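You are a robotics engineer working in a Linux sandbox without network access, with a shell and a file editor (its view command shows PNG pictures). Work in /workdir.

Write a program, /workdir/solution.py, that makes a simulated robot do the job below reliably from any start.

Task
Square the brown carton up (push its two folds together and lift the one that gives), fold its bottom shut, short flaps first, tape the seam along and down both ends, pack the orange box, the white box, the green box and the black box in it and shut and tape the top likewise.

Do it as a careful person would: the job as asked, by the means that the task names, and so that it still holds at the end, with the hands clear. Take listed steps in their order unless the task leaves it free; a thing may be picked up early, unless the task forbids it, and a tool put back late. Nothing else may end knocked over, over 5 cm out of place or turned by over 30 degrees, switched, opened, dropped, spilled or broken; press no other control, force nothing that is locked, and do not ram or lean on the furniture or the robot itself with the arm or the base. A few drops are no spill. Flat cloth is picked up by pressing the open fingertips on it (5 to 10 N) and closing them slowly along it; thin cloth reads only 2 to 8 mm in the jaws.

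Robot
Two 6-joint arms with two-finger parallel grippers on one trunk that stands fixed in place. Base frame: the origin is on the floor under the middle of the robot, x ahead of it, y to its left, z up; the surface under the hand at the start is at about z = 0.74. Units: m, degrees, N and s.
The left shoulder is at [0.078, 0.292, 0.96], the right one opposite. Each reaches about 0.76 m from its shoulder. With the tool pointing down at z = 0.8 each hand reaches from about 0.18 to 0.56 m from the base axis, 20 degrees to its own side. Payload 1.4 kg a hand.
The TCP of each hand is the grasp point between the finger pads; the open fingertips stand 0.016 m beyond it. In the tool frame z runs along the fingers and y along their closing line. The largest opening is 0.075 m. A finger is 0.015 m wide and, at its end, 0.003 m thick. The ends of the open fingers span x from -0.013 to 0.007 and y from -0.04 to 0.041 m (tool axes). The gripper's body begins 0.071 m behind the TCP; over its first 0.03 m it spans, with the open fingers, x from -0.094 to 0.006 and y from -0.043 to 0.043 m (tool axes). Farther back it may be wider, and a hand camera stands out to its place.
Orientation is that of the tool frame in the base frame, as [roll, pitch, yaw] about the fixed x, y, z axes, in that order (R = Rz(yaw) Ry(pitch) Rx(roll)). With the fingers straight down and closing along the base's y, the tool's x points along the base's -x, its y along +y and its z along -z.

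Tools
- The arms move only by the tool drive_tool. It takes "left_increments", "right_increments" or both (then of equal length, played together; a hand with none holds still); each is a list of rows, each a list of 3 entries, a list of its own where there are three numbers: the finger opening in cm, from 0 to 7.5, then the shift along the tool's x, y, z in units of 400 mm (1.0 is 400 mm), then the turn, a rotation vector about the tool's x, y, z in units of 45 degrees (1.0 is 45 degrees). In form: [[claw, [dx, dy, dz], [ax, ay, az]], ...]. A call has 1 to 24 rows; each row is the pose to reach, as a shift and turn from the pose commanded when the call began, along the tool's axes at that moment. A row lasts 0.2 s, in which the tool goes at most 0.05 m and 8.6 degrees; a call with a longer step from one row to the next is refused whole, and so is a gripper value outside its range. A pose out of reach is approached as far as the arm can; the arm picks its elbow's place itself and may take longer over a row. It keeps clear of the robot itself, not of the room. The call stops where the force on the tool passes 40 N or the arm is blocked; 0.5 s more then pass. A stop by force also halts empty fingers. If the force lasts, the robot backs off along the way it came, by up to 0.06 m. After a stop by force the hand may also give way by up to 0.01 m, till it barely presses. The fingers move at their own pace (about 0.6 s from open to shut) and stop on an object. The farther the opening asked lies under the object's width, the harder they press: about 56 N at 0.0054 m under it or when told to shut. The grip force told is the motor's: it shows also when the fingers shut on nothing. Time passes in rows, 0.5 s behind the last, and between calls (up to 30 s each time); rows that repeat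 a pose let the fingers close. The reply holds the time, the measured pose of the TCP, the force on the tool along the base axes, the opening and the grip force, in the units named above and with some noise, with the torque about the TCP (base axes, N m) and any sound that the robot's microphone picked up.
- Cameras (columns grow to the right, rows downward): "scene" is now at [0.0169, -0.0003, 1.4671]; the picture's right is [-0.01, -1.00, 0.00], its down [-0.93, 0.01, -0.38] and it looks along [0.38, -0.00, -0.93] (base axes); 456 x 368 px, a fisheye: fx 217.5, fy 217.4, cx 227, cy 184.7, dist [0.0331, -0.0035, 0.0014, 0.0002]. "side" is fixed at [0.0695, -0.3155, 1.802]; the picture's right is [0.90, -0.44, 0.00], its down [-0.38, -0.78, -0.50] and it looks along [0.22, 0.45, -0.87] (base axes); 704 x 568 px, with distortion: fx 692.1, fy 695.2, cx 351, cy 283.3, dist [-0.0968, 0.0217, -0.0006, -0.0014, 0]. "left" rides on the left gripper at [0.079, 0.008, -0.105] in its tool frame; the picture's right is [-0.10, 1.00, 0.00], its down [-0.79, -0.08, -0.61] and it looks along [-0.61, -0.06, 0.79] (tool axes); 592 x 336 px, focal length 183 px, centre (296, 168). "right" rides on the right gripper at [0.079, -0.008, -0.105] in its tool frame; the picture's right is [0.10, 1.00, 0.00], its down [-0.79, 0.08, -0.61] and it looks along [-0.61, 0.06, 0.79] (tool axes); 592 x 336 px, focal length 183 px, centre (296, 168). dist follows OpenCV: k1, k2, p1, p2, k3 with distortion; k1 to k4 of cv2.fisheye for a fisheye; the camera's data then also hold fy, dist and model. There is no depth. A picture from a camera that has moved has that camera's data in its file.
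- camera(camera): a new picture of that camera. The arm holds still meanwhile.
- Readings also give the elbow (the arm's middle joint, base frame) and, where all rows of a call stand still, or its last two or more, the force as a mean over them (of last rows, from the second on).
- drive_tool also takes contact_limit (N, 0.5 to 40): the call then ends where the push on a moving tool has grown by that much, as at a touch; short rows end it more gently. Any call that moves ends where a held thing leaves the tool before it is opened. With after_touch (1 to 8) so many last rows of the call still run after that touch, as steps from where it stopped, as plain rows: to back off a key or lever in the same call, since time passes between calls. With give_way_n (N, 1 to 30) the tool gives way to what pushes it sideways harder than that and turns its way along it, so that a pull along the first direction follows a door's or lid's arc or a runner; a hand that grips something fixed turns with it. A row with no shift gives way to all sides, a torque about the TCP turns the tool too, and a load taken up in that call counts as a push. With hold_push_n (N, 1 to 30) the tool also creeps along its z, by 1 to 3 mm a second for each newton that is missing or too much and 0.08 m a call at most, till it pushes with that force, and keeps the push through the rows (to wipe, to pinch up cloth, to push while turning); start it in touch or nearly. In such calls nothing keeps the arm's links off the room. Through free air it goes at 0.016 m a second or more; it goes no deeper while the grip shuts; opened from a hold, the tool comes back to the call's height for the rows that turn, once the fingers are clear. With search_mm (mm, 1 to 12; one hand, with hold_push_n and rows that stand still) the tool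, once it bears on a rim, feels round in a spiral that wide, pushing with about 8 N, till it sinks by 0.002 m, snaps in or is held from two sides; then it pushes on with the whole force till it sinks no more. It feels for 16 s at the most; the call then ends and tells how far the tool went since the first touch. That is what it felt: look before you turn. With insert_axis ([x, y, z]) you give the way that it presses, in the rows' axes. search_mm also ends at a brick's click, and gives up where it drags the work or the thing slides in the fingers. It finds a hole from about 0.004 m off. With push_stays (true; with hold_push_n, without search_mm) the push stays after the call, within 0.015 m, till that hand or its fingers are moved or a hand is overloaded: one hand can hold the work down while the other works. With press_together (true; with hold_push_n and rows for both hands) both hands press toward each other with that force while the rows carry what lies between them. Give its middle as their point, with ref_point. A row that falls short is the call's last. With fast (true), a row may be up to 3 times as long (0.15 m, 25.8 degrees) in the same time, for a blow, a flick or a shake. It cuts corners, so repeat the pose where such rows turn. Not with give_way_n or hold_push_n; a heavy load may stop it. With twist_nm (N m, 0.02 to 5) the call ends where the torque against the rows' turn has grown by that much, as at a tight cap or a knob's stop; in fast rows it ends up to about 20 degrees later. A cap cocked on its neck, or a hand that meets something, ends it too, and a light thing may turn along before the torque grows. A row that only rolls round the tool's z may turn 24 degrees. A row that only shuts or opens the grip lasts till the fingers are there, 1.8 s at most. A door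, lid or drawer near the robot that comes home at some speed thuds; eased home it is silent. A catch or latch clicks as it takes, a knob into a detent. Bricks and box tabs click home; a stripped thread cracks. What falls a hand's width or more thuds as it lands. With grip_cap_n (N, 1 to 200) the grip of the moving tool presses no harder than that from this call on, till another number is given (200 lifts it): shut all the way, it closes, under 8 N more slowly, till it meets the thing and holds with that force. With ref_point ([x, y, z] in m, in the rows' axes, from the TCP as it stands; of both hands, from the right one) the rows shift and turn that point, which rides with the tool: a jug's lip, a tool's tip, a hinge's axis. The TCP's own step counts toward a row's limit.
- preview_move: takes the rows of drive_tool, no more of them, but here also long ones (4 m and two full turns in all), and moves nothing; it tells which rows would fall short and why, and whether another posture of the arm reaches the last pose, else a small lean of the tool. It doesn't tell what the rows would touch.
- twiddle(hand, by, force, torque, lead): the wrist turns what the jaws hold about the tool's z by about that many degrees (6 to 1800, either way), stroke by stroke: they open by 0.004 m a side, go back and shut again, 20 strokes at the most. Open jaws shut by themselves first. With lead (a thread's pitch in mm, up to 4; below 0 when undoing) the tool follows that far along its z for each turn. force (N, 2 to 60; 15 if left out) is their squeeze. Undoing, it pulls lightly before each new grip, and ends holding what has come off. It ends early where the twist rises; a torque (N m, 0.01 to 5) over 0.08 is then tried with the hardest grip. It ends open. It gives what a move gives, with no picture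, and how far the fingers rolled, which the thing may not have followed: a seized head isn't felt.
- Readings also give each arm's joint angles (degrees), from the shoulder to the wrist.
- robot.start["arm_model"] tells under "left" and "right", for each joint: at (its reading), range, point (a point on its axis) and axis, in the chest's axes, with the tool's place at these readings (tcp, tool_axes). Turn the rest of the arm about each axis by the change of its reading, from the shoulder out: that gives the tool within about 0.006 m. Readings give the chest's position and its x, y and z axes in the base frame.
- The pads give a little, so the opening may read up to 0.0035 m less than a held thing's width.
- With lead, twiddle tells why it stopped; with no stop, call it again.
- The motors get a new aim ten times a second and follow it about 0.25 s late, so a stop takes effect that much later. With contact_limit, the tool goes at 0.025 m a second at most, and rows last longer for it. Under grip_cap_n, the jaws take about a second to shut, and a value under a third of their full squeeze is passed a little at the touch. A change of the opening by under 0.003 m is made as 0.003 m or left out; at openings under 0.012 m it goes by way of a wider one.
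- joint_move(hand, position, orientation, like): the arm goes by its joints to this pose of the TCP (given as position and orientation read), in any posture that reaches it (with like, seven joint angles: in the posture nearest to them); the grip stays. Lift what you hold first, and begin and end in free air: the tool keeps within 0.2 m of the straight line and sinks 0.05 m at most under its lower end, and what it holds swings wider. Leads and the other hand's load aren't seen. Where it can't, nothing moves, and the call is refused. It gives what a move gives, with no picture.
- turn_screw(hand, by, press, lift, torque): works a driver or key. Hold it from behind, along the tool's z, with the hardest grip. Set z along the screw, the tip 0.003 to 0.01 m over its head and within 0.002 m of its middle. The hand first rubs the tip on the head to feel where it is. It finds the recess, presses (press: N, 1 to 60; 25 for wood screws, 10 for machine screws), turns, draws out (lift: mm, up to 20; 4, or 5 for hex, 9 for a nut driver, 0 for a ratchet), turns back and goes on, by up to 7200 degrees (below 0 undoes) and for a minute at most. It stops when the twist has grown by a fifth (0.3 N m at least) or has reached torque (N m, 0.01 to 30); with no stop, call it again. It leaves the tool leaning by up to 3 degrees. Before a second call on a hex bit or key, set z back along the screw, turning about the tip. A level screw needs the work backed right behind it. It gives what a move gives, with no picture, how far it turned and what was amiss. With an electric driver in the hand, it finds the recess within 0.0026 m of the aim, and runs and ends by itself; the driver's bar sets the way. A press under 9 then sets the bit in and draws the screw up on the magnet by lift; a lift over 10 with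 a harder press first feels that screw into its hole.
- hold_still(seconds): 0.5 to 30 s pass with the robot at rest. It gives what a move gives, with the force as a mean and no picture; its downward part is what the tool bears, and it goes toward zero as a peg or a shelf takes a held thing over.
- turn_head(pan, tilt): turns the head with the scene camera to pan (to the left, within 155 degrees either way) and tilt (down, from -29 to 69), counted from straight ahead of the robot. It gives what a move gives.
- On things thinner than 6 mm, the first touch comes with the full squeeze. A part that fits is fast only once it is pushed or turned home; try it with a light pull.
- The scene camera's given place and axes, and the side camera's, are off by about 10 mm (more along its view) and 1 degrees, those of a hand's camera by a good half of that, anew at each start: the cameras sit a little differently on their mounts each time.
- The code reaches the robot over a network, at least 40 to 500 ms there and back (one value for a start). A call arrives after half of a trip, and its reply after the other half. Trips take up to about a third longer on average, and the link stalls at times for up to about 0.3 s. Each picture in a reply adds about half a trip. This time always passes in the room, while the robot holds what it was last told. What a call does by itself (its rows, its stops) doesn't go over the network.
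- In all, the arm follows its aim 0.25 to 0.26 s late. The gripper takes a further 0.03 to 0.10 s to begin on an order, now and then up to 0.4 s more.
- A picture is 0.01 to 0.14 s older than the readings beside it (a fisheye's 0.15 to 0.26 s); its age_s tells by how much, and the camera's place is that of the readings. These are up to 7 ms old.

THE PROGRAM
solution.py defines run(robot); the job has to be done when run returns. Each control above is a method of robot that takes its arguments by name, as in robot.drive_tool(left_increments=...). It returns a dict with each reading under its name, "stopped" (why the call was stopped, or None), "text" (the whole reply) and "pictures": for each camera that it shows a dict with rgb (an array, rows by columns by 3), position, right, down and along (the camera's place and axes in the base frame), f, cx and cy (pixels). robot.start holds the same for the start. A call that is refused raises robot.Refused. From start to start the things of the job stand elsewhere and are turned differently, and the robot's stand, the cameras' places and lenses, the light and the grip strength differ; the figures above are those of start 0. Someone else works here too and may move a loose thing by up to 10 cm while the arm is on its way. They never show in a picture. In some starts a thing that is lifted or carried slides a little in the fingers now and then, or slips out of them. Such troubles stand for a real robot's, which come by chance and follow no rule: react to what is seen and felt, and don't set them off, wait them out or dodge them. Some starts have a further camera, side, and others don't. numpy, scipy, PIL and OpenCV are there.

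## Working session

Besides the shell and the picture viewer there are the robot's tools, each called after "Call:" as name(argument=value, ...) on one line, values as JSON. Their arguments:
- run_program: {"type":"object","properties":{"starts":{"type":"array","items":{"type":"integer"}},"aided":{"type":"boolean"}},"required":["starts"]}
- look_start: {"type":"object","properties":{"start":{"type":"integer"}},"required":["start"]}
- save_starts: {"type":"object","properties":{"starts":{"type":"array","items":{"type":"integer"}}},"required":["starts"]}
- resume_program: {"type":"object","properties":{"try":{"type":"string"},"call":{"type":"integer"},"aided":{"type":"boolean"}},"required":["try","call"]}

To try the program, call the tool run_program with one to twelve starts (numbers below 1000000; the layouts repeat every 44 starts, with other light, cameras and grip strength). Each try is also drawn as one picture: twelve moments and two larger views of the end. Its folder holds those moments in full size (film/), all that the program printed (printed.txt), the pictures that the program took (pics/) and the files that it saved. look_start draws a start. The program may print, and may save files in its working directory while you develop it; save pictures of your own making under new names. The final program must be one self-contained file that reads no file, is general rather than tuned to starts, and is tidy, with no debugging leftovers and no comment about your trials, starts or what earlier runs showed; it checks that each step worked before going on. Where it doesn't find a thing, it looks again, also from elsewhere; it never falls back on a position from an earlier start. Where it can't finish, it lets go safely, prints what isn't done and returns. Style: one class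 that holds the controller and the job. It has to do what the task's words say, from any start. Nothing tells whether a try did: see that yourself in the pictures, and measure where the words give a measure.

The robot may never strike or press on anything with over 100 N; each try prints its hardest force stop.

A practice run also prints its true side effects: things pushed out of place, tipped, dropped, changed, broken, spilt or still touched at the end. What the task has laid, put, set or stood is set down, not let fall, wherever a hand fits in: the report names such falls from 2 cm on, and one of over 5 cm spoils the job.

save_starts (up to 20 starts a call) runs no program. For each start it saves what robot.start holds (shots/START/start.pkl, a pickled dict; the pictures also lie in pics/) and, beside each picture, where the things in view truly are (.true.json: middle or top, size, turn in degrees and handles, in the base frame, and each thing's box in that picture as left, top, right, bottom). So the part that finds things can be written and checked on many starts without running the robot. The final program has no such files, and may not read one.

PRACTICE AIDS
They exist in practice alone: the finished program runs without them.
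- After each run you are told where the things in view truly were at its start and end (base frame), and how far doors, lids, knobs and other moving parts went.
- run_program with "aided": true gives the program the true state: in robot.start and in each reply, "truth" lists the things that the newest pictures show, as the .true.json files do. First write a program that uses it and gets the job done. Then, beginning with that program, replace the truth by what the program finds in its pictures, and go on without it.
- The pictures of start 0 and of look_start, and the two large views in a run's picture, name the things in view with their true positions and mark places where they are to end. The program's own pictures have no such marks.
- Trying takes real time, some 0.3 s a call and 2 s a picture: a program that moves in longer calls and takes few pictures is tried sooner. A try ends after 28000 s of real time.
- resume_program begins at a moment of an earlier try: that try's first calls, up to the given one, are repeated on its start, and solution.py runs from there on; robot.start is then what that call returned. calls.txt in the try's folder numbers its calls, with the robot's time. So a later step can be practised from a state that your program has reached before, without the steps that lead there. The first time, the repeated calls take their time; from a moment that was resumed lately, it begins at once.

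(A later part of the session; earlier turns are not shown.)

```bash
cd /workdir; cat src/d_makeup.py src/g_job.py src/z_end.py
```

```text
    # ---- Squaring the carton up and standing it on end ----

    def at_fold(self, hand, flat, inset, height, force=(0, 0), lean=25, along=0, roll=0):
        """The aim for shut fingers at their side of the flat carton; the force is given inward and upward."""
        frame, side = rot(Z, flat[2]), SIDE[hand]
        point = vec(*flat[:2], self.floor[hand] + height) + frame @ (along, side * (HALF_FLAT - inset), 0)
        return self.poke(hand, point, facing(hand, lean, 0, flat[2], roll),
                         frame @ (0, -side * force[0], force[1]), tip_on)

    def sole(self, hand):
        """The height of the lowest corner of the shut fingers."""
        position, axes = self.pose(hand)
        return position[2] - tip_on(0 * Z, axes)[0][2]

    def flank(self, flat, heights, **style):
        """Sets the shut fingers down beside the folds, feels for the table and takes them to some heights over it."""
        def beside(gap, height=None):
            return {hand: self.at_fold(hand, flat, -gap, height or heights[hand], **style) for hand in HANDS}
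        self.floor = dict.fromkeys(HANDS, TABLE)
        self.swing(**beside(0.018, 0.1))
        self.move(**beside(0.018, 0.04), hold=1)
        self.confirm_carton()
        self.settle(**beside(0.018, 0.016), tries=1)
        self.move(**beside(0.018, -0.008), step=0.004, hold=2)
        touched = {hand: self.sole(hand) + 0.001 for hand in HANDS}
        self.floor = dict(touched)
        for gap in (0.018, 0.013, 0.009, 0.006):
            self.move(**beside(gap), hold=1)
            errors = {hand: touched[hand] + heights[hand] - self.sole(hand) for hand in HANDS}
            self.floor = {hand: self.floor[hand] + 0.7 * errors[hand] for hand in HANDS}

    def shift_flat(self, flat, goal):
        """Slides the flat carton to another (x, y, yaw) between the fingertips."""
        nearest = flat[0] - HALF_FLAT * abs(np.sin(np.radians(flat[2])))
        style = dict(lean=15, along=0.085 if nearest < 0.29 else 0)

        def stage(place, inset, force, height=0.002):
            return {hand: self.at_fold(hand, place, inset, height, (force, 0), **style) for hand in HANDS}
        self.flank(flat, dict.fromkeys(HANDS, 0.002), **style)
        self.follow([stage(flat, 0, 2), stage(flat, 0, 7)], step=0.004, hold=1)
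        self.follow([stage(place, 0, 7) for place in np.linspace(flat, goal, 7)[1:]], step=0.012, hold=1)
        self.follow([stage(goal, 0, 0), stage(goal, -0.012, 0, 0.004)], step=0.006)
        self.follow([stage(goal, -0.02, 0, 0.1)])

    def open_flat(self, flat):
        """Pushes the folds together and leads the right one up, over and back to square."""
        def left(force, lean=25):
            return self.at_fold(LEFT, flat, -0.003, 0.002, (force, -0.15 * force), lean)

        def right(angle, force):
            cos, sin = np.cos(np.radians(angle)), np.sin(np.radians(angle))
            out = np.interp(angle, (30, 90, 145), (WIDTH, 0.118, 0.108))
            if angle < 90:
                return self.at_fold(RIGHT, flat, WIDTH * (1 - cos), 0.002 + WIDTH * (sin - 1) + out,
                                    (force, force * WIDTH * sin / (LENGTH + WIDTH * cos)))
            return self.at_fold(RIGHT, flat, WIDTH - 0.002 - out * cos, 0.002 + out * sin, (force * sin, force * cos))

        def lifted(force, height=0.035):
            return self.at_fold(RIGHT, flat, -0.002, height, (force, force * (height - 0.005) / 0.32))

        self.flank(flat, {LEFT: 0.002, RIGHT: 0.005})
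        self.move([left(1), left(8)], [lifted(1, 0.005), lifted(8, 0.005)], step=0.006, hold=1)
        with contextlib.suppress(Stopped):
            for forces in ((8, 12), (16, 20), (23, 27)):
                self.move([left(force) for force in forces], [lifted(force) for force in forces], step=0.008, hold=2)
        arc = ((17, 12, 25), (22, 8, 25), (35, 6, 28), (45, 4, 31), (60, 3, 35))
        self.follow([{LEFT: left(force, lean), RIGHT: right(angle, force)} for angle, force, lean in arc], step=0.01, hold=1)
        if np.linalg.norm(self.tip(LEFT) - self.tip(RIGHT)) > 0.305:
            self.move(left(4), [right(angle, 4) for angle in (40, 20, 3)], step=0.01)
            raise Failure('the carton did not open')
        self.move([left(3, 40)], [right(angle, 3) for angle in (75, 90, 100, 110)], step=0.01, hold=1)
        self.move([self.at_fold(LEFT, flat, -0.05, 0.05, lean=40), self.at_fold(LEFT, flat, -0.09, 0.2)], step=0.03)
        for angle in (120, 128, 133, 137, 141):
            self.move(right=right(angle, 3), step=0.008, hold=2)
            if angle > 130 and np.linalg.norm(self.force(RIGHT)) > 12:
                break
        self.wait(20)
        self.move(right=[self.at_fold(RIGHT, flat, WIDTH - 0.002 - 0.097 * np.cos(angle), 0.002 + 0.097 * np.sin(angle))
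                         for angle in np.radians(range(135, 69, -13))], step=0.01)
        self.move(right=self.at_fold(RIGHT, flat, 0.06, 0.2))

    def square_up(self):
        """Brings the flat carton to the middle, clear of the gun, and opens it into a tube."""
        for _ in range(3):
            flat = self.find_flat()
            goal = vec(np.clip(flat[0], 0.35, 0.43), self.spot[1] - 0.05, 0)
            if np.all(np.abs(flat - goal) < (0.02, 0.025, 8)):
                self.open_flat(flat)
                self.park(*HANDS)
                self.find_tube()
                self.flat = None
                return
            self.shift_flat(flat, goal)
            self.park(*HANDS)
        raise Failure('the flat carton could not be brought to the middle')

    def find_tube(self):
        return self.seek_carton('opened carton', [functools.partial(lying, fold=90)], (*self.spot[:2], 0), 0.14, 36)[0]

    def find_carton(self, stance, *states):
        """The (centre, axes) of the carton standing on_flaps or upright, with its upper flaps in one of some states."""
        shapes = [functools.partial(stance, upper=flaps) for flaps in states]
        x, y, yaw = self.seek_carton('standing carton', shapes, self.spot, 0.14, 36)[0]
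        return vec(x, y, TABLE + HINGES[0] + (FLAP if stance is on_flaps else CARD / 4)), rot(Z, yaw)

    def place_carton(self, stance, *states):
        """The same, after bringing the carton to its spot if it stands too far off that."""
        for _ in range(3):
            carton = self.find_carton(stance, *states)
            if np.all(np.abs(vec(*carton[0][:2], bearing(carton[1][:, 0])) - self.spot) < (0.03, 0.025, 8)):
                return carton
            height = carton[0][2] - TABLE + 0.025
            start = self.pinch(carton, 0, height)
            self.follow([self.at_walls(place, 0, height + rise, force=5) for place, rise in
                         ((start, 0.012), *((place, 0.012) for place in np.linspace(start, self.spot, 5)[1:]), (self.spot, -0.002))],
                        step=0.008, hold=1)
            self.unpinch(0, height)
        raise Failure('the carton could not be brought to its spot')

    def flap_hold(self, yaw, tilt):
        """The left hand's axes on the far-left long flap of a carton whose seam has some yaw."""
        return facing(LEFT, 20, tilt, yaw + 90, -90)

    def stand_up(self):
        """Lifts the lying tube by its upper bottom flap, so that it hangs bottom up, and stands it on its spot."""
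        (x, y, yaw), spot = self.find_tube(), self.spot
        frame = rot(Z, yaw)
        grasp = vec(x, y, TABLE + 0.006 + WIDTH) + frame @ (0.025 - HINGES[0] - FLAP, 0.01, 0)
        axes = self.flap_hold(yaw - 90, 50)
        before = grasp - 0.03 * axes[:, 2]
        self.swing(left=(before + 0.07 * Z, axes, OPEN))
        self.move((before, axes), step=0.02, hold=1)
        self.confirm_carton()
        self.move((grasp, axes), step=0.02, hold=1)
        rise = frame @ (0.01, 0, 0.034)
        self.move([(grasp + rise * share, axes, OPEN * (1 - share)) for share in np.arange(1, 7) / 6], hold=3)
        if self.opening(LEFT) < 0.002:
            raise Failure('the flap was missed')
        end = vec(*spot[:2], 0) + rot(Z, spot[2]) @ (0.012, WIDTH / 2 + 0.003, 0)
        start = (grasp + rise) * (1, 1, 0)
        self.move([(start + (end - start) * share + height * Z, self.flap_hold(yaw - 90 + (spot[2] + 90 - yaw) * turn, tilt))
                   for share, turn, height, tilt in ((0, 0, 0.965, 45), (0.15, 0, 1.0, 30), (0.45, 0.2, 1.005, 12),
                                                     (0.85, 0.7, 0.99, -3), (1, 1, 0.975, -8))], step=0.02, hold=1)
        self.move((end + 0.955 * Z, self.flap_hold(spot[2], -7)), step=0.006)
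        self.lower(LEFT, 0.021)
        self.grip(LEFT, 4)
        self.move(self.shifted(LEFT, -0.07 * self.aim[LEFT][1][:, 2]))
        self.park(LEFT)
        self.find_carton(on_flaps, ALL_UP)

    def at_walls(self, place, x, z, gap=0, force=0):
        """The aims for both hands' shut fingers on the long walls of a carton at some (x, y, yaw)."""
        frame = rot(Z, place[2])
        return {hand: self.poke(hand, vec(*place[:2], TABLE) + frame @ (x, side * (WIDTH / 2 + 0.008 + gap), z),
                                facing(hand, 42, 15, place[2] + 20 * side), frame @ (0, -side * force, 0.06 * force))
                for hand, side in SIDE.items()}

    def pinch(self, carton, x, z):
        """Takes the standing carton between the fingertips, some way along it and over the table; tells its place."""
        place = vec(*carton[0][:2], bearing(carton[1][:, 0]))
        self.swing(**self.at_walls(place, x, 0.2, 0.04))
        self.move(**self.at_walls(place, x, z, 0.025), hold=1)
        self.confirm_carton()
        self.settle(**self.at_walls(place, x, z, 0.008))
        self.follow([self.at_walls(place, x, z, force=force) for force in (1, 5)], step=0.004, hold=1)
        return place

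    def unpinch(self, x, z):
        self.follow([self.at_walls(self.spot, x, z + rise, gap, force) for rise, gap, force in
                     ((-0.003, 0, 1), (0, 0.012, 0), (0.02, 0.04, 0))], step=0.008)
        self.follow([self.at_walls(self.spot, x, 0.22, 0.05)])
        self.park(*HANDS)

    def turn_over(self):
        """Pinches the long walls off centre, lifts till the carton swings round, and rolls it onto its bottom."""
        back, above, half = 0.045, 0.078, LENGTH / 2 + CARD
        radius = np.hypot(half + back, above)
        start = self.pinch(self.find_carton(on_flaps, SHUT), -back, 2 * HINGES[0] + CARD / 2 + FLAP - above)
        for x, z in ((-back + 0.01, 0.12), (-back + 0.02, 0.15), (-back + 0.02, radius + 0.015)):
            self.follow([self.at_walls(start, x, z, force=5)], step=0.01, hold=1)
        self.follow([self.at_walls(self.spot, -half - 0.015, radius + 0.015, force=5)], step=0.015, hold=2)
        for part in np.split(np.linspace(-5, 90 - bearing((half + back, above)), 9), 3):
            self.follow([self.at_walls(self.spot, radius * np.sin(angle) - half, radius * np.cos(angle) - 0.005, force=5)
                         for angle in np.radians(part)], step=0.008, hold=1)
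        self.unpinch(back, above)
        self.find_carton(upright, ALL_UP)

    # ---- Flaps ----

    def at_flap(self, hand, carton, wall, angle, axes, force=0, out=0.05, off=0.003, along=0, across=0):
        """The aim for a fingertip that presses on the outside of an upper flap, folded in by an angle."""
        centre, frame = carton
        normal = frame @ rot(Z, 90 * wall) @ -Y
        hinge = centre + normal * ((WIDTH, LENGTH)[wall % 2] + CARD) / 2 + HINGES[wall] * Z
        fold = rot(np.cross(Z, normal), -angle)
        point = hinge + fold @ (out * Z + off * normal) + along * frame[:, wall % 2]
        return self.poke(hand, point, axes, across * frame[:, 1] - force * fold @ normal)

    def at_far_flap(self, carton, angle, force=0, **where):
        axes = facing(RIGHT, np.interp(angle, (100, 135, 165), (25, 12, -3)), 12, bearing(carton[1][:, 1]))
        return self.at_flap(RIGHT, carton, 1, angle, axes, force, along=-0.02, **where)

    def at_long_flap(self, hand, carton, angle, force=0, out=0.048, off=0.004, **where):
        wall, skew = (2, 10) if hand == LEFT else (0, 0)
        axes = facing(hand, np.interp(angle, (10, 90), (65, 42)), 15, bearing(carton[1][:, 0]) + skew)
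        return self.at_flap(hand, carton, wall, angle, axes, force, out, off, 0.008, **where)

    def push_short_flaps(self, stage, seconds):
        """Folds both short flaps at once through stage(angle, force), and holds them at the end."""
        self.swing(**stage(0, out=0.11, off=0.035))
        self.move(**stage(0, off=0.02), hold=1)
        self.confirm_carton()
        self.settle(**stage(0, off=0.009))
        self.follow([stage(angle, np.interp(angle, (0, 25, 120, 165), (0, 2.5, 2.5, 4))) for angle in range(0, 166, 15)],
                    step=0.007, hold=1)
        self.wait(seconds)

    def fold_short_flaps(self):
        """Folds both short bottom flaps in, and far enough down that they stay level."""
        carton = self.place_carton(on_flaps, ALL_UP, SHORT_IN)

        def stage(angle, force=0, **where):
            axes = facing(LEFT, np.interp(angle, (100, 135, 165), (28, 15, 0)), 15, bearing(carton[1][:, 1]), -35)
            return {LEFT: self.at_flap(LEFT, carton, 3, angle, axes, force, along=-0.008, **where),
                    RIGHT: self.at_far_flap(carton, angle, force, **where)}
        self.push_short_flaps(stage, 3)
        self.follow([stage(angle) for angle in range(150, 59, -15)], step=0.012)
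        self.move(**stage(60, out=0.07, off=0.09))
        self.park(*HANDS)

    def push_long_flaps(self, carton, hands, steadying=None):
        """Folds the long flaps of some hands flat; steadying(across) aims a hand that takes up their sideways push."""
        def stage(angle, force=0, **where):
            return {hand: self.at_long_flap(hand, carton, angle, force, **where) for hand in hands}
        self.swing(**stage(0, out=0.13, off=0.05))
        self.move(**stage(0, off=0.03), hold=1)
        if not steadying:
            self.confirm_carton()
        self.settle(**stage(0, off=0.012))
        for group in (((0, 0), (5, 2), (12, 4), (20, 6)), ((30, 6), (45, 5)), ((60, 5), (75, 5), (92, 6))):
            self.follow([stage(angle, force) | (steadying(force * np.cos(np.radians(angle))) if steadying else {})
                         for angle, force in group], step=0.006, hold=1)
            if any(np.linalg.norm(self.pose(hand)[0] - pose[0]) > 0.017 for hand, pose in stage(group[-1][0]).items()):
                raise Failure('a long flap did not fold')

    def release_long_flaps(self, carton):
        self.wait(8)
        self.follow([{hand: self.at_long_flap(hand, carton, angle) for hand in HANDS} for angle in (90, 75, 60, 45, 30)],
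                    step=0.01)
        self.move(**{hand: self.at_long_flap(hand, carton, 30, out=0.09, off=0.05) for hand in HANDS})
        self.park(*HANDS)

    def fold_bottom(self):
        self.fold_short_flaps()
        carton = self.place_carton(on_flaps, SHORT_IN)
        self.push_long_flaps(carton, HANDS)
        self.release_long_flaps(carton)

    def fold_top(self):
        """The boxes stop the near short flap from taking a set, so the left hand holds it down for the first long flap."""
        carton = self.place_carton(upright, ALL_UP, (0, 95, 0, 60))

        def near(angle, force=0, **where):
            axes = facing(LEFT, 0, np.interp(angle, (30, 90), (45, 32)), bearing(carton[1][:, 0]) - 12)
            return self.at_flap(LEFT, carton, 3, min(angle, 98), axes, force, along=0.022, **where)

        def first(across=0):
            return self.at_long_flap(RIGHT, carton, 91, 12, across=across)
        self.push_short_flaps(lambda *push, **where: {LEFT: near(*push, **where),
                                                      RIGHT: self.at_far_flap(carton, *push, **where)}, 4)
        self.move(near(98, 13), [self.at_far_flap(carton, angle) for angle in range(150, 59, -15)], step=0.012)
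        self.move(right=self.at_far_flap(carton, 60, out=0.07, off=0.09))
        self.push_long_flaps(carton, [RIGHT], lambda across: {LEFT: near(98, 13, across=-across)})
        self.move([near(98), near(90, off=0.03), near(90, out=0.02, off=0.11)], first(), step=0.012)
        self.push_long_flaps(carton, [LEFT], lambda across: {RIGHT: first(across)})
        self.release_long_flaps(carton)

    # ---- The job ----

    def let_go(self):
        """Sets down what the hands hold and takes them clear."""
        carrier = next((hand for hand in HANDS if self.burden[hand] and self.holds_gun(hand)), None)
        self.bear_gun(carrier)
        for hand in HANDS:
            if hand != carrier and self.claw[hand] == 0 and self.opening(hand) > 0.002:
                with contextlib.suppress(Stopped):
                    if carrier is None:
                        self.lower(hand, 0.25, 5, 0.005)
                self.grip(hand, self.opening(hand) * 100 + 1.2)
        self.back_off(*HANDS)
        if carrier:
            self.return_gun()
        self.park(*HANDS)

    def attempt(self, step):
        """Carries out a step, again from its beginning if it fails; tells the last failure, or None."""
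        for _ in range(3):
            try:
                return step()
            except (Failure, self.robot.Refused) as error:
                failure = error
                with contextlib.suppress(Failure, self.robot.Refused):
                    self.let_go()
        return failure

    def steps(self):
        return [('calibrating the arms', self.calibrate),
                ('finding the things', self.take_stock),
                ('clearing the boxes off the mat', self.line_boxes_up),
                ('squaring the carton up', self.square_up),
                ('standing it on end', self.stand_up),
                ('folding the bottom shut', self.fold_bottom),
                ('taping the bottom', functools.partial(self.tape_seam, on_flaps)),
                ('turning the carton over', self.turn_over),
                *((f'packing the {colour} box', functools.partial(self.pack_box, colour, berth))
                  for colour, berth in zip(BOXES, self.BERTHS)),
                ('folding the top shut', self.fold_top),
                ('taping the top', functools.partial(self.tape_seam, upright))]

    def run(self):
        steps = self.steps()
        for i, (_, step) in enumerate(steps):
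            if failure := self.attempt(step):
                print(f'Stopped, as {failure}. Not done: ' + ', '.join(name for name, _ in steps[i:]) + '.')
                return
        print('The carton is packed, and shut and taped at both ends.')


def run(robot):
    CartonPacker(robot).run()
```

```bash
cd /workdir; cat src/e_tape.py; cat dev/wrap.py
```

```text
    # ---- The tape gun ----

    GUN_HOLDS = {LEFT: (vec(-0.05, -0.017, -0.002), rot(Y, -27) @ DOWN), RIGHT: (vec(-0.092, -0.017, 0.002), np.eye(3))}
    GUN_ASIDE = vec(-25, -30, 110, 0, 60, 15)

    def with_gun(self, hand, point, frame, at=ROLLER):
        """The pose of a hand whose gun has some axes, and one of its points at a place."""
        grasp, axes = self.GUN_HOLDS[hand]
        return point + frame @ (grasp - at), frame @ axes

    def in_tool(self, hand, point):
        """A point of the gun in the frame of the hand that holds it."""
        grasp, axes = self.GUN_HOLDS[hand]
        return (point - grasp) @ axes

    def gun_pose(self, hand):
        position, axes = self.pose(hand)
        return placed(self.in_tool(hand, 0 * Z), position, axes), axes @ self.GUN_HOLDS[hand][1].T

    def bear_gun(self, hand):
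        self.burden = {other: (GUN_WEIGHT * Z, self.in_tool(hand, GUN_MIDDLE)) if other == hand else None
                       for other in HANDS}

    def find_gun(self):
        def find(view):
            place, score = locate(view, gun_lying, 'red', (0.44, 0.3, 0), 0.25, 50)
            return place if score > 0.45 else None
        self.gun_place = self.seek('tape gun', find)

    def at_lying_gun(self):
        return self.with_gun(LEFT, vec(*self.gun_place[:2], TABLE + GUN[2] / 2), rot(Z, self.gun_place[2]), 0 * Z)

    def holds_gun(self, hand):
        return self.claw[hand] == 0 and abs(self.opening(hand) - 0.022) < 0.005

    def take_gun(self):
        """Picks the gun up with the left hand, after a last look at it from close by."""
        self.find_gun()
        position, axes = self.at_lying_gun()
        self.swing(left=(position + 0.15 * Z + 0.02 * axes[:, 0] * (-1, -1, 0), axes, 6), hold=2)
        view = self.look(LEFT)
        self.gun_place, [(points, matched)] = fit_outline(lambda x: (gun_lying(*x), [view]), self.gun_place,
                                                          (0.01, 0.01, 4), 'red', (14, 6, 3))
        if matched < 0.6 * points:
            raise Failure('the tape gun is not where it was')
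        position, axes = self.at_lying_gun()
        self.move((position - 0.05 * axes[:, 2], axes))
        self.settle((position, axes))
        self.grip(LEFT, 0)
        if not self.holds_gun(LEFT):
            raise Failure('the tape gun was missed')
        self.bear_gun(LEFT)
        self.move([(position + height * Z, axes) for height in (0.01, 0.05, 0.2)], step=0.025)

    def put_gun_back(self):
        position, axes = self.at_lying_gun()
        self.swing(left=(position + 0.16 * Z, axes))
        self.move((position + 0.04 * Z, axes))
        self.settle((position + 0.018 * Z, axes), tries=2)
        self.move((position - 0.003 * Z, axes), step=0.004, hold=1)
        self.bear_gun(None)
        self.move((position, axes), hold=2)
        self.grip(LEFT, 6)
        self.move([(position - 0.05 * axes[:, 2], axes), (position - 0.05 * axes[:, 2] + 0.1 * Z, axes)])

    def hand_over(self, giver, taker):
        """Passes the gun from one hand to the other in the air, by its handle."""
        point, frame = vec(0.38, 0.03, 1.15), rot(Z, -12) @ rot(Y, 40) @ np.c_[X, -Z, Y]
        poses = {hand: self.with_gun(hand, point, frame, vec(-0.07, -0.017, 0)) for hand in HANDS}
        back = {hand: (position - 0.075 * axes[:, 2], axes, OPEN) for hand, (position, axes) in poses.items()}
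        self.swing(**{giver: poses[giver], taker: (back[taker][0] - 0.04 * back[taker][1][:, 2], *back[taker][1:])})
        self.settle(**{giver: poses[giver], taker: back[taker]}, tries=2)
        self.settle(**{taker: self.with_gun(taker, *self.gun_pose(giver), 0 * Z)})
        self.grip(taker, 0)
        if not self.holds_gun(taker):
            raise Failure('the tape gun could not be handed over')
        self.bear_gun(taker)
        self.move(**{giver: (*poses[giver], 0), taker: poses[taker]}, hold=1)
        self.grip(giver, OPEN)
        self.move(**{giver: back[giver]})
        self.move(**{giver: self.shifted(giver, 0.08 * SIDE[giver] * Y)})

    def at_seam(self, carton, point, lean, force=0 * Z):
        """The right hand's aim for the roller at a point of the carton's frame, with the gun leaning ahead."""
        centre, frame = carton
        pose = self.with_gun(RIGHT, centre + frame @ point, frame @ rot(Y, lean) @ np.c_[-Z, -X, Y])
        return self.pushing(RIGHT, pose, frame @ force, self.in_tool(RIGHT, ROLLER))

    def roller(self, carton):
        """Where the roller is in the carton's frame."""
        return (placed(ROLLER, *self.gun_pose(RIGHT)) - carton[0]) @ carton[1]

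    def on_lid(self, carton, x, y, height, force=0, lean=41):
        """The aim for the left hand's shut fingers, their sloping backs lying across the seam and pressing down."""
        centre, frame = carton
        point = centre + frame @ (x, y, HINGES[0] + CARD / 2 + height)
        axes = facing(LEFT, lean, 6, bearing(frame[:, 0]), 90)
        return (*self.pushing(LEFT, tip_on(point, axes), -force * Z), 0)

    def hold_flaps(self, carton):
        """Presses both long flaps down on the far half of the seam."""
        self.swing(left=self.on_lid(carton, 0.055, -0.024, 0.1))
        self.settle(self.on_lid(carton, 0.055, -0.024, 0.05), tries=2)
        self.confirm_carton()
        self.move([self.on_lid(carton, 0.055, y, height, force) for y, height, force in
                   ((-0.024, 0.036, 2), (-0.022, 0.02, 7), (-0.019, 0.008, 10), (-0.018, 0, 12))], step=0.008, hold=1)

    def brace(self, carton):
        """Takes the left hand off the seam and presses on the carton beside it."""
        self.move([self.on_lid(carton, 0.055, -0.018, 0), self.on_lid(carton, 0.055, -0.01, 0.03),
                   self.on_lid(carton, 0.03, 0.045, 0.03, lean=43)], step=0.015)
        self.settle(self.on_lid(carton, 0.01, 0.045, 0.012, lean=43), tries=2)
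        self.move([self.on_lid(carton, 0.01, 0.045, 0, force, 43) for force in (0, 12)], step=0.006, hold=1)

    def draw(self, carton, x, z, ahead=0, down=0):
        """Aims the roller at a point of the seam's plane with some force; tells the (x, z) that it has got to."""
        self.steer -= 0.6 * self.roller(carton)[1]
        lean = np.interp(x, (-0.04, 0.08), (15, 42))
        self.move(right=self.at_seam(carton, vec(x, self.steer, z), lean, vec(ahead, 0, -down)), step=0.008, hold=1)
        x, y, z = self.roller(carton)
        if abs(y) > 0.025:
            raise Failure('the roller left the seam')
        return x, z

    def start_tape(self, carton):
        """Sticks the tape on the near end and draws it up, round the edge and a third of the way along."""
        end, top = ROLLER_WAY
        self.move(right=[self.at_seam(carton, point, 15) for point in (vec(-0.15, -0.05, 0.06), vec(-0.135, 0, -0.015))])
        self.settle(right=self.at_seam(carton, vec(-end - 0.012, 0, 0), 15))
        self.steer = 0
        self.draw(carton, -end, 0, 2)
        for height in np.arange(0, 0.04, 0.009):
            self.draw(carton, -end, height, 5)
        for height in np.arange(0.04, top + 0.02, 0.004):
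            x, z = self.draw(carton, -end, height, 3.3 + 100 * max(height - top, 0))
            if x > 0.016 - end:
                break
        else:
            raise Failure('the roller is caught at the near end')
        self.steer = 0
        for x in (x - 0.004, *np.arange(x + 0.01, -0.025, 0.015)):
            self.draw(carton, x, top, down=7)

    def finish_tape(self, carton):
        """Draws the tape on to the far edge and down that end."""
        end, top = ROLLER_WAY
        lid = np.median([self.draw(carton, x, top, down=7)[1] for x in np.linspace(self.roller(carton)[0], 0.08, 7)[1:]])
        for x in np.arange(0.085, end + 0.02, 0.005):
            x, z = self.draw(carton, x, top, down=6)
            if z < lid - 0.005 and x > end - 0.01:
                break
        else:
            raise Failure('the roller is caught at the far end')
        self.draw(carton, end + 0.002, lid - 0.022)
        self.draw(carton, end, lid - 0.022, -2.5, 0.5)
        for height in np.linspace(lid - 0.022, 0.008, 4):
            self.heard = ''
            self.draw(carton, end, height, -5, 0.5)

    def cut_tape(self, carton):
        """Rocks the gun back till its blade parts the tape, and takes both hands away."""
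        lean = 42
        while 'snap' not in self.heard and lean > 26:
            lean -= 4
            self.move(right=self.at_seam(carton, vec(ROLLER_WAY[0], self.steer, 0.008), lean, -4 * X), hold=1)
        self.move(right=[self.at_seam(carton, vec(x, 0, z), lean) for x, z, lean in (
            (0.135, 0.008, lean), (0.15, 0.03, 24), (0.16, 0.06, 15), (0.16, 0.09, 10), (0.14, 0.13, 10))], step=0.015)
        self.move(self.shifted(LEFT, 0.08 * Z))

    def stand_aside(self):
        """Takes the left hand, and the right one with the gun, out of the head's view of the carton."""
        self.swing(self.true_pose(LEFT, self.PARKED), self.true_pose(RIGHT, self.GUN_ASIDE), hold=2)

    def return_gun(self):
        if self.holds_gun(RIGHT):
            self.stand_aside()
            self.hand_over(RIGHT, LEFT)
            self.park(RIGHT)
        self.put_gun_back()
        self.park(LEFT)

    def inspect_tape(self, stance):
        """Looks at the lid and at both ends for the tape."""
        centre, frame = carton = self.find_carton(stance, SHUT)
        yaw, end, top = bearing(frame[:, 0]), LENGTH / 2 + CARD, HINGES[0] + CARD / 2
        covers = [tape_cover(self.look('scene'), carton, [(x, top) for x in np.linspace(-0.085, 0.085, 18)])]
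        poses = {LEFT: (centre + frame @ (-0.088, 0.086, 0.076), facing(LEFT, 30, 33, yaw, 34), OPEN),
                 RIGHT: (centre + frame @ (0.18, -0.09, 0.062), facing(RIGHT, 33, -10, yaw, -140), OPEN)}
        raised = {hand: (position + 0.05 * Z, *rest) for hand, (position, *rest) in poses.items()}
        self.swing(**raised)
        self.move(**poses, hold=2)
        for hand in HANDS:
            covers.append(tape_cover(self.look(hand), carton, [(-SIDE[hand] * end, z) for z in np.linspace(0.036, 0.014, 8)]))
        self.move(**raised)
        self.park(*HANDS)
        if min(covers) < 0.85:
            raise Failure('the tape does not cover the seam and both ends')

    def tape_seam(self, stance):
        """Tapes the seam on top of the carton, along and down both ends."""
        self.place_carton(stance, CREASED, SHUT)
        self.take_gun()
        self.hand_over(LEFT, RIGHT)
        self.stand_aside()
        self.hold_flaps(self.find_carton(stance, CREASED, SHUT))
        carton = self.find_carton(stance, SHUT)
        self.swing(right=self.at_seam(carton, vec(-0.13, -0.1, 0.13), 15), hold=2)
        self.start_tape(carton)
        self.brace(carton)
        self.finish_tape(carton)
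        self.cut_tape(carton)
        self.return_gun()
        self.inspect_tape(stance)

# ---- dev wrapper ----
import builtins,pickle,base64,json,time,traceback
np.set_printoptions(precision=4,suppress=True,linewidth=220)
_LOG=open('log.txt','w')
def print(*a): builtins.print(*a,file=_LOG,flush=True)
RESUME=pickle.loads(base64.b64decode(RESUME_B64)) if RESUME_B64 else None
V=vec; _S=[]
def _logged(name,fmt):
    f=globals()[name]
    def g(*a,**k):
        r=f(*a,**k); t=fmt(r,*a,**k)
        if t: print('  ',t)
        return r
    globals()[name]=g
_logged('fit_carton',lambda r,v,sh,*a:'carton %s %.2f %s'%(r[0].round(3),r[1],getattr(sh,'keywords','')))
_logged('tape_cover',lambda r,*a:'cover %.2f'%r)
_logged('fit_box',lambda r,v,c,*a:_S[0].box_show(c,v,*r))
_logged('fit_outline',lambda r,b,x0,sp,c,*a:'calib %s'%r[1].sum(0) if len(x0)>9 else 'confirm %s %s'%((r[0]*(1000,1000,1)).round(),r[1][0]) if b.__name__=='moved' else 'gunfit %s %s'%(r[0].round(3),r[1][0]) if c=='red' else '')
class Proxy:
    def __init__(p,robot):
        p.robot=robot; p.n=RESUME['n'] if RESUME else 0; p.f=open('states.pkl','wb'); p.Refused=robot.Refused; p.start=robot.start
        p.truth={}; p.note(robot.start); p.owner=None; p.j=open('calls.jsonl','w')
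        if 'left_position' not in p.start: p.start=robot.hold_still(seconds=0.5); p.n+=1; p.note(p.start)
    def note(p,r):
        if r.get('truth'): p.truth={t['name']:t for t in r['truth']}
    def dump(p,step=None):
        pickle.dump({'n':p.n,'step':step,'vars':{k:v for k,v in vars(p.owner).items() if k not in('robot','reading','views')}},p.f); p.f.flush()
    def __getattr__(p,name):
        def call(**kw):
            p.n+=1
            r=getattr(p.robot,name)(**kw); p.note(r)
            p.j.write(json.dumps({'n':p.n,'name':name,'r':{k:v for k,v in r.items() if k not in('pictures','text')}},default=str)+'\n'); p.j.flush()
            if r.get('stopped'): print('#%d STOPPED'%p.n,r['stopped'][:110])
            for k in r:
                if 'out of reach' in k or (k=='heard' and set(r[k].split(', '))-{'rip','snap'}): print('#%d'%p.n,k[:25],str(r[k])[:150])
            return r
        return call
class Dev(CartonPacker):
    def __init__(s,robot):
        super().__init__(Proxy(robot)); s.robot.owner=s; s.views=[]; s.trace=[]; s.done=0; _S.append(s)
        if RESUME: vars(s).update(RESUME['vars'])
    def T(s,name): return s.robot.truth.get(name)
    def mark(s,name):
        s.robot.dump(name); print('== MARK',name,'call',s.robot.n,'t=%.0f'%s.reading['clock'])
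    def steps(s):
        def wrap_(i,name,f):
            def g():
                try: f()
                except Exception as e:
                    s.flush(); print('#%d FAILED'%s.robot.n,name,'|',str(e)[:90],'|','<'.join(x.name for x in traceback.extract_tb(e.__traceback__)[:0:-1])); s.show(); s.robot.dump('fail'); raise
                s.done=i+1; s.mark(name)
            return g
        names='calibrated stock lined squared stood bottom tape1 over orange white green black top tape2'.split()
        all_=[(n,wrap_(i,n,f)) for i,(n,(_,f)) in enumerate(zip(names,super().steps()))]
        return all_[s.done:names.index(globals().get('LAST','tape2'))+1]
    def play(s,rows,**kw):
        for h in rows:
            bad=min(min(*(q-RANGES[:,0]),*(RANGES[:,1]-q)) for q,c in rows[h])
            if bad<-1: print('!! joint limit',h,round(bad,1),[q.round() for q,c in rows[h] if min(*(q-RANGES[:,0]),*(RANGES[:,1]-q))==bad][0],'<'.join(x.name for x in traceback.extract_stack()[-2:-5:-1]))
        try: super().play(rows,**kw)
        finally: s.robot.dump()
    def look(s,c):
        if c=='side':
            try: s.robot.camera(camera=c); s.robot.dump()
            except s.robot.Refused: pass
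            return
        v=super().look(c); s.robot.dump()
        s.views.append(dict(v,rgb=v['rgb'].astype(np.uint8),n=s.robot.n,truth=dict(s.robot.truth),why=[x.name for x in traceback.extract_stack()[-8:-1]])); return v
    def draw(s,carton,*a,**k):
        try: return super().draw(carton,*a,**k)
        finally: h=str(s.reading.get('heard')); s.trace.append('%d,%d,%d/%d,%d'%(*(s.roller(carton)*1000).round(),*(s.force(RIGHT)@carton[1]).round()[::2])+'*'*('rip' in h)+'!'*('snap' in h))
    def flush(s):
        if s.trace: print('   tape',' '.join(s.trace)); s.trace=[]
    def cut_tape(s,c): s.flush(); s.mark('down'); n=s.robot.n; super().cut_tape(c); print('   cut',s.robot.n-n-2,s.heard)
    def start_tape(s,c): s.gun_show(RIGHT); s.mark('held'); super().start_tape(c)
    def hand_over(s,g,t): s.gun_show(g); super().hand_over(g,t)
    def pick_box(s,c,h,box,*hold): r=super().pick_box(c,h,box,*hold); print('   pick',c,h,np.round(hold,3),s.opening(h),r); return r
    def turn_box(s,*a): print('   turn'); super().turn_box(*a)
    def stow_box(s,carton,*a):
        super().stow_box(carton,*a); c,F=carton
        if s.robot.truth: s.look(RIGHT); print('   in carton',*[(n,(((V(*t['centre'])-c*(1,1,0))@F-(0,0,0.757))*1000).round().astype(int).tolist(),round(wrap(t['yaw']-bearing(F[:,1]),180)),t['tilt']) for n in BOXES if (t:=s.T(n+' box')) and t['centre'][1]>-0.2])
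    def push_long_flaps(s,*a): super().push_long_flaps(*a); s.show('long',())
    def push_short_flaps(s,*a): super().push_short_flaps(*a); s.show('short',())
    def gun_show(s,h):
        g=s.T('red tape gun'); p,G=s.gun_pose(h)
        if g: print('   gun',h,((V(*g['centre'])-p)@G*1000).round(),((V(*g['handles'][0])-p)@G*1000+(93,17,0)).round() if 'handles' in g else '')
    def box_show(s,c,v,p,sc):
        t=s.T(c+' box')
        if t:
            e=V(*(p[:2]-t['centre'][:2])*1000,wrap(p[2]-t['yaw'],180))
            if np.abs(e).max()>9 or sc<0.55: return 'see %s %s %s %.2f %s'%(c,v['camera'],e.round(),sc,'tilt %s'%t['tilt'] if t['tilt'] else '')
        elif sc<0.55: return 'see %s %s %s %.2f'%(c,v['camera'],p.round(3),sc)
    def show(s,t='',hands=HANDS):
        c=s.T('brown carton') or {}
        if c or hands: print('#%d'%s.robot.n,t,*[f"{h[0]}{s.tip(h).round(3)} F{s.force(h).round()}" for h in hands],' '.join(sorted(f"{x['name'][13:].replace(' flap','').replace(' bottom','B').replace(' top','T')}={x['now']:.0f}" for x in s.robot.truth.values() if 'now' in x and abs(x['now'])>2 and 'left wall' not in x['name'] and 'back wall' not in x['name'])),c.get('centre',''),c.get('yaw',''),c.get('tilt',''))
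def main(b): b.run()
def run(robot):
    b=Dev(robot)
    try: main(b)
    except BaseException: print(traceback.format_exc()[-900:])
    finally:
        b.robot.dump('end'); pickle.dump(b.views,open('views.pkl','wb'))
```

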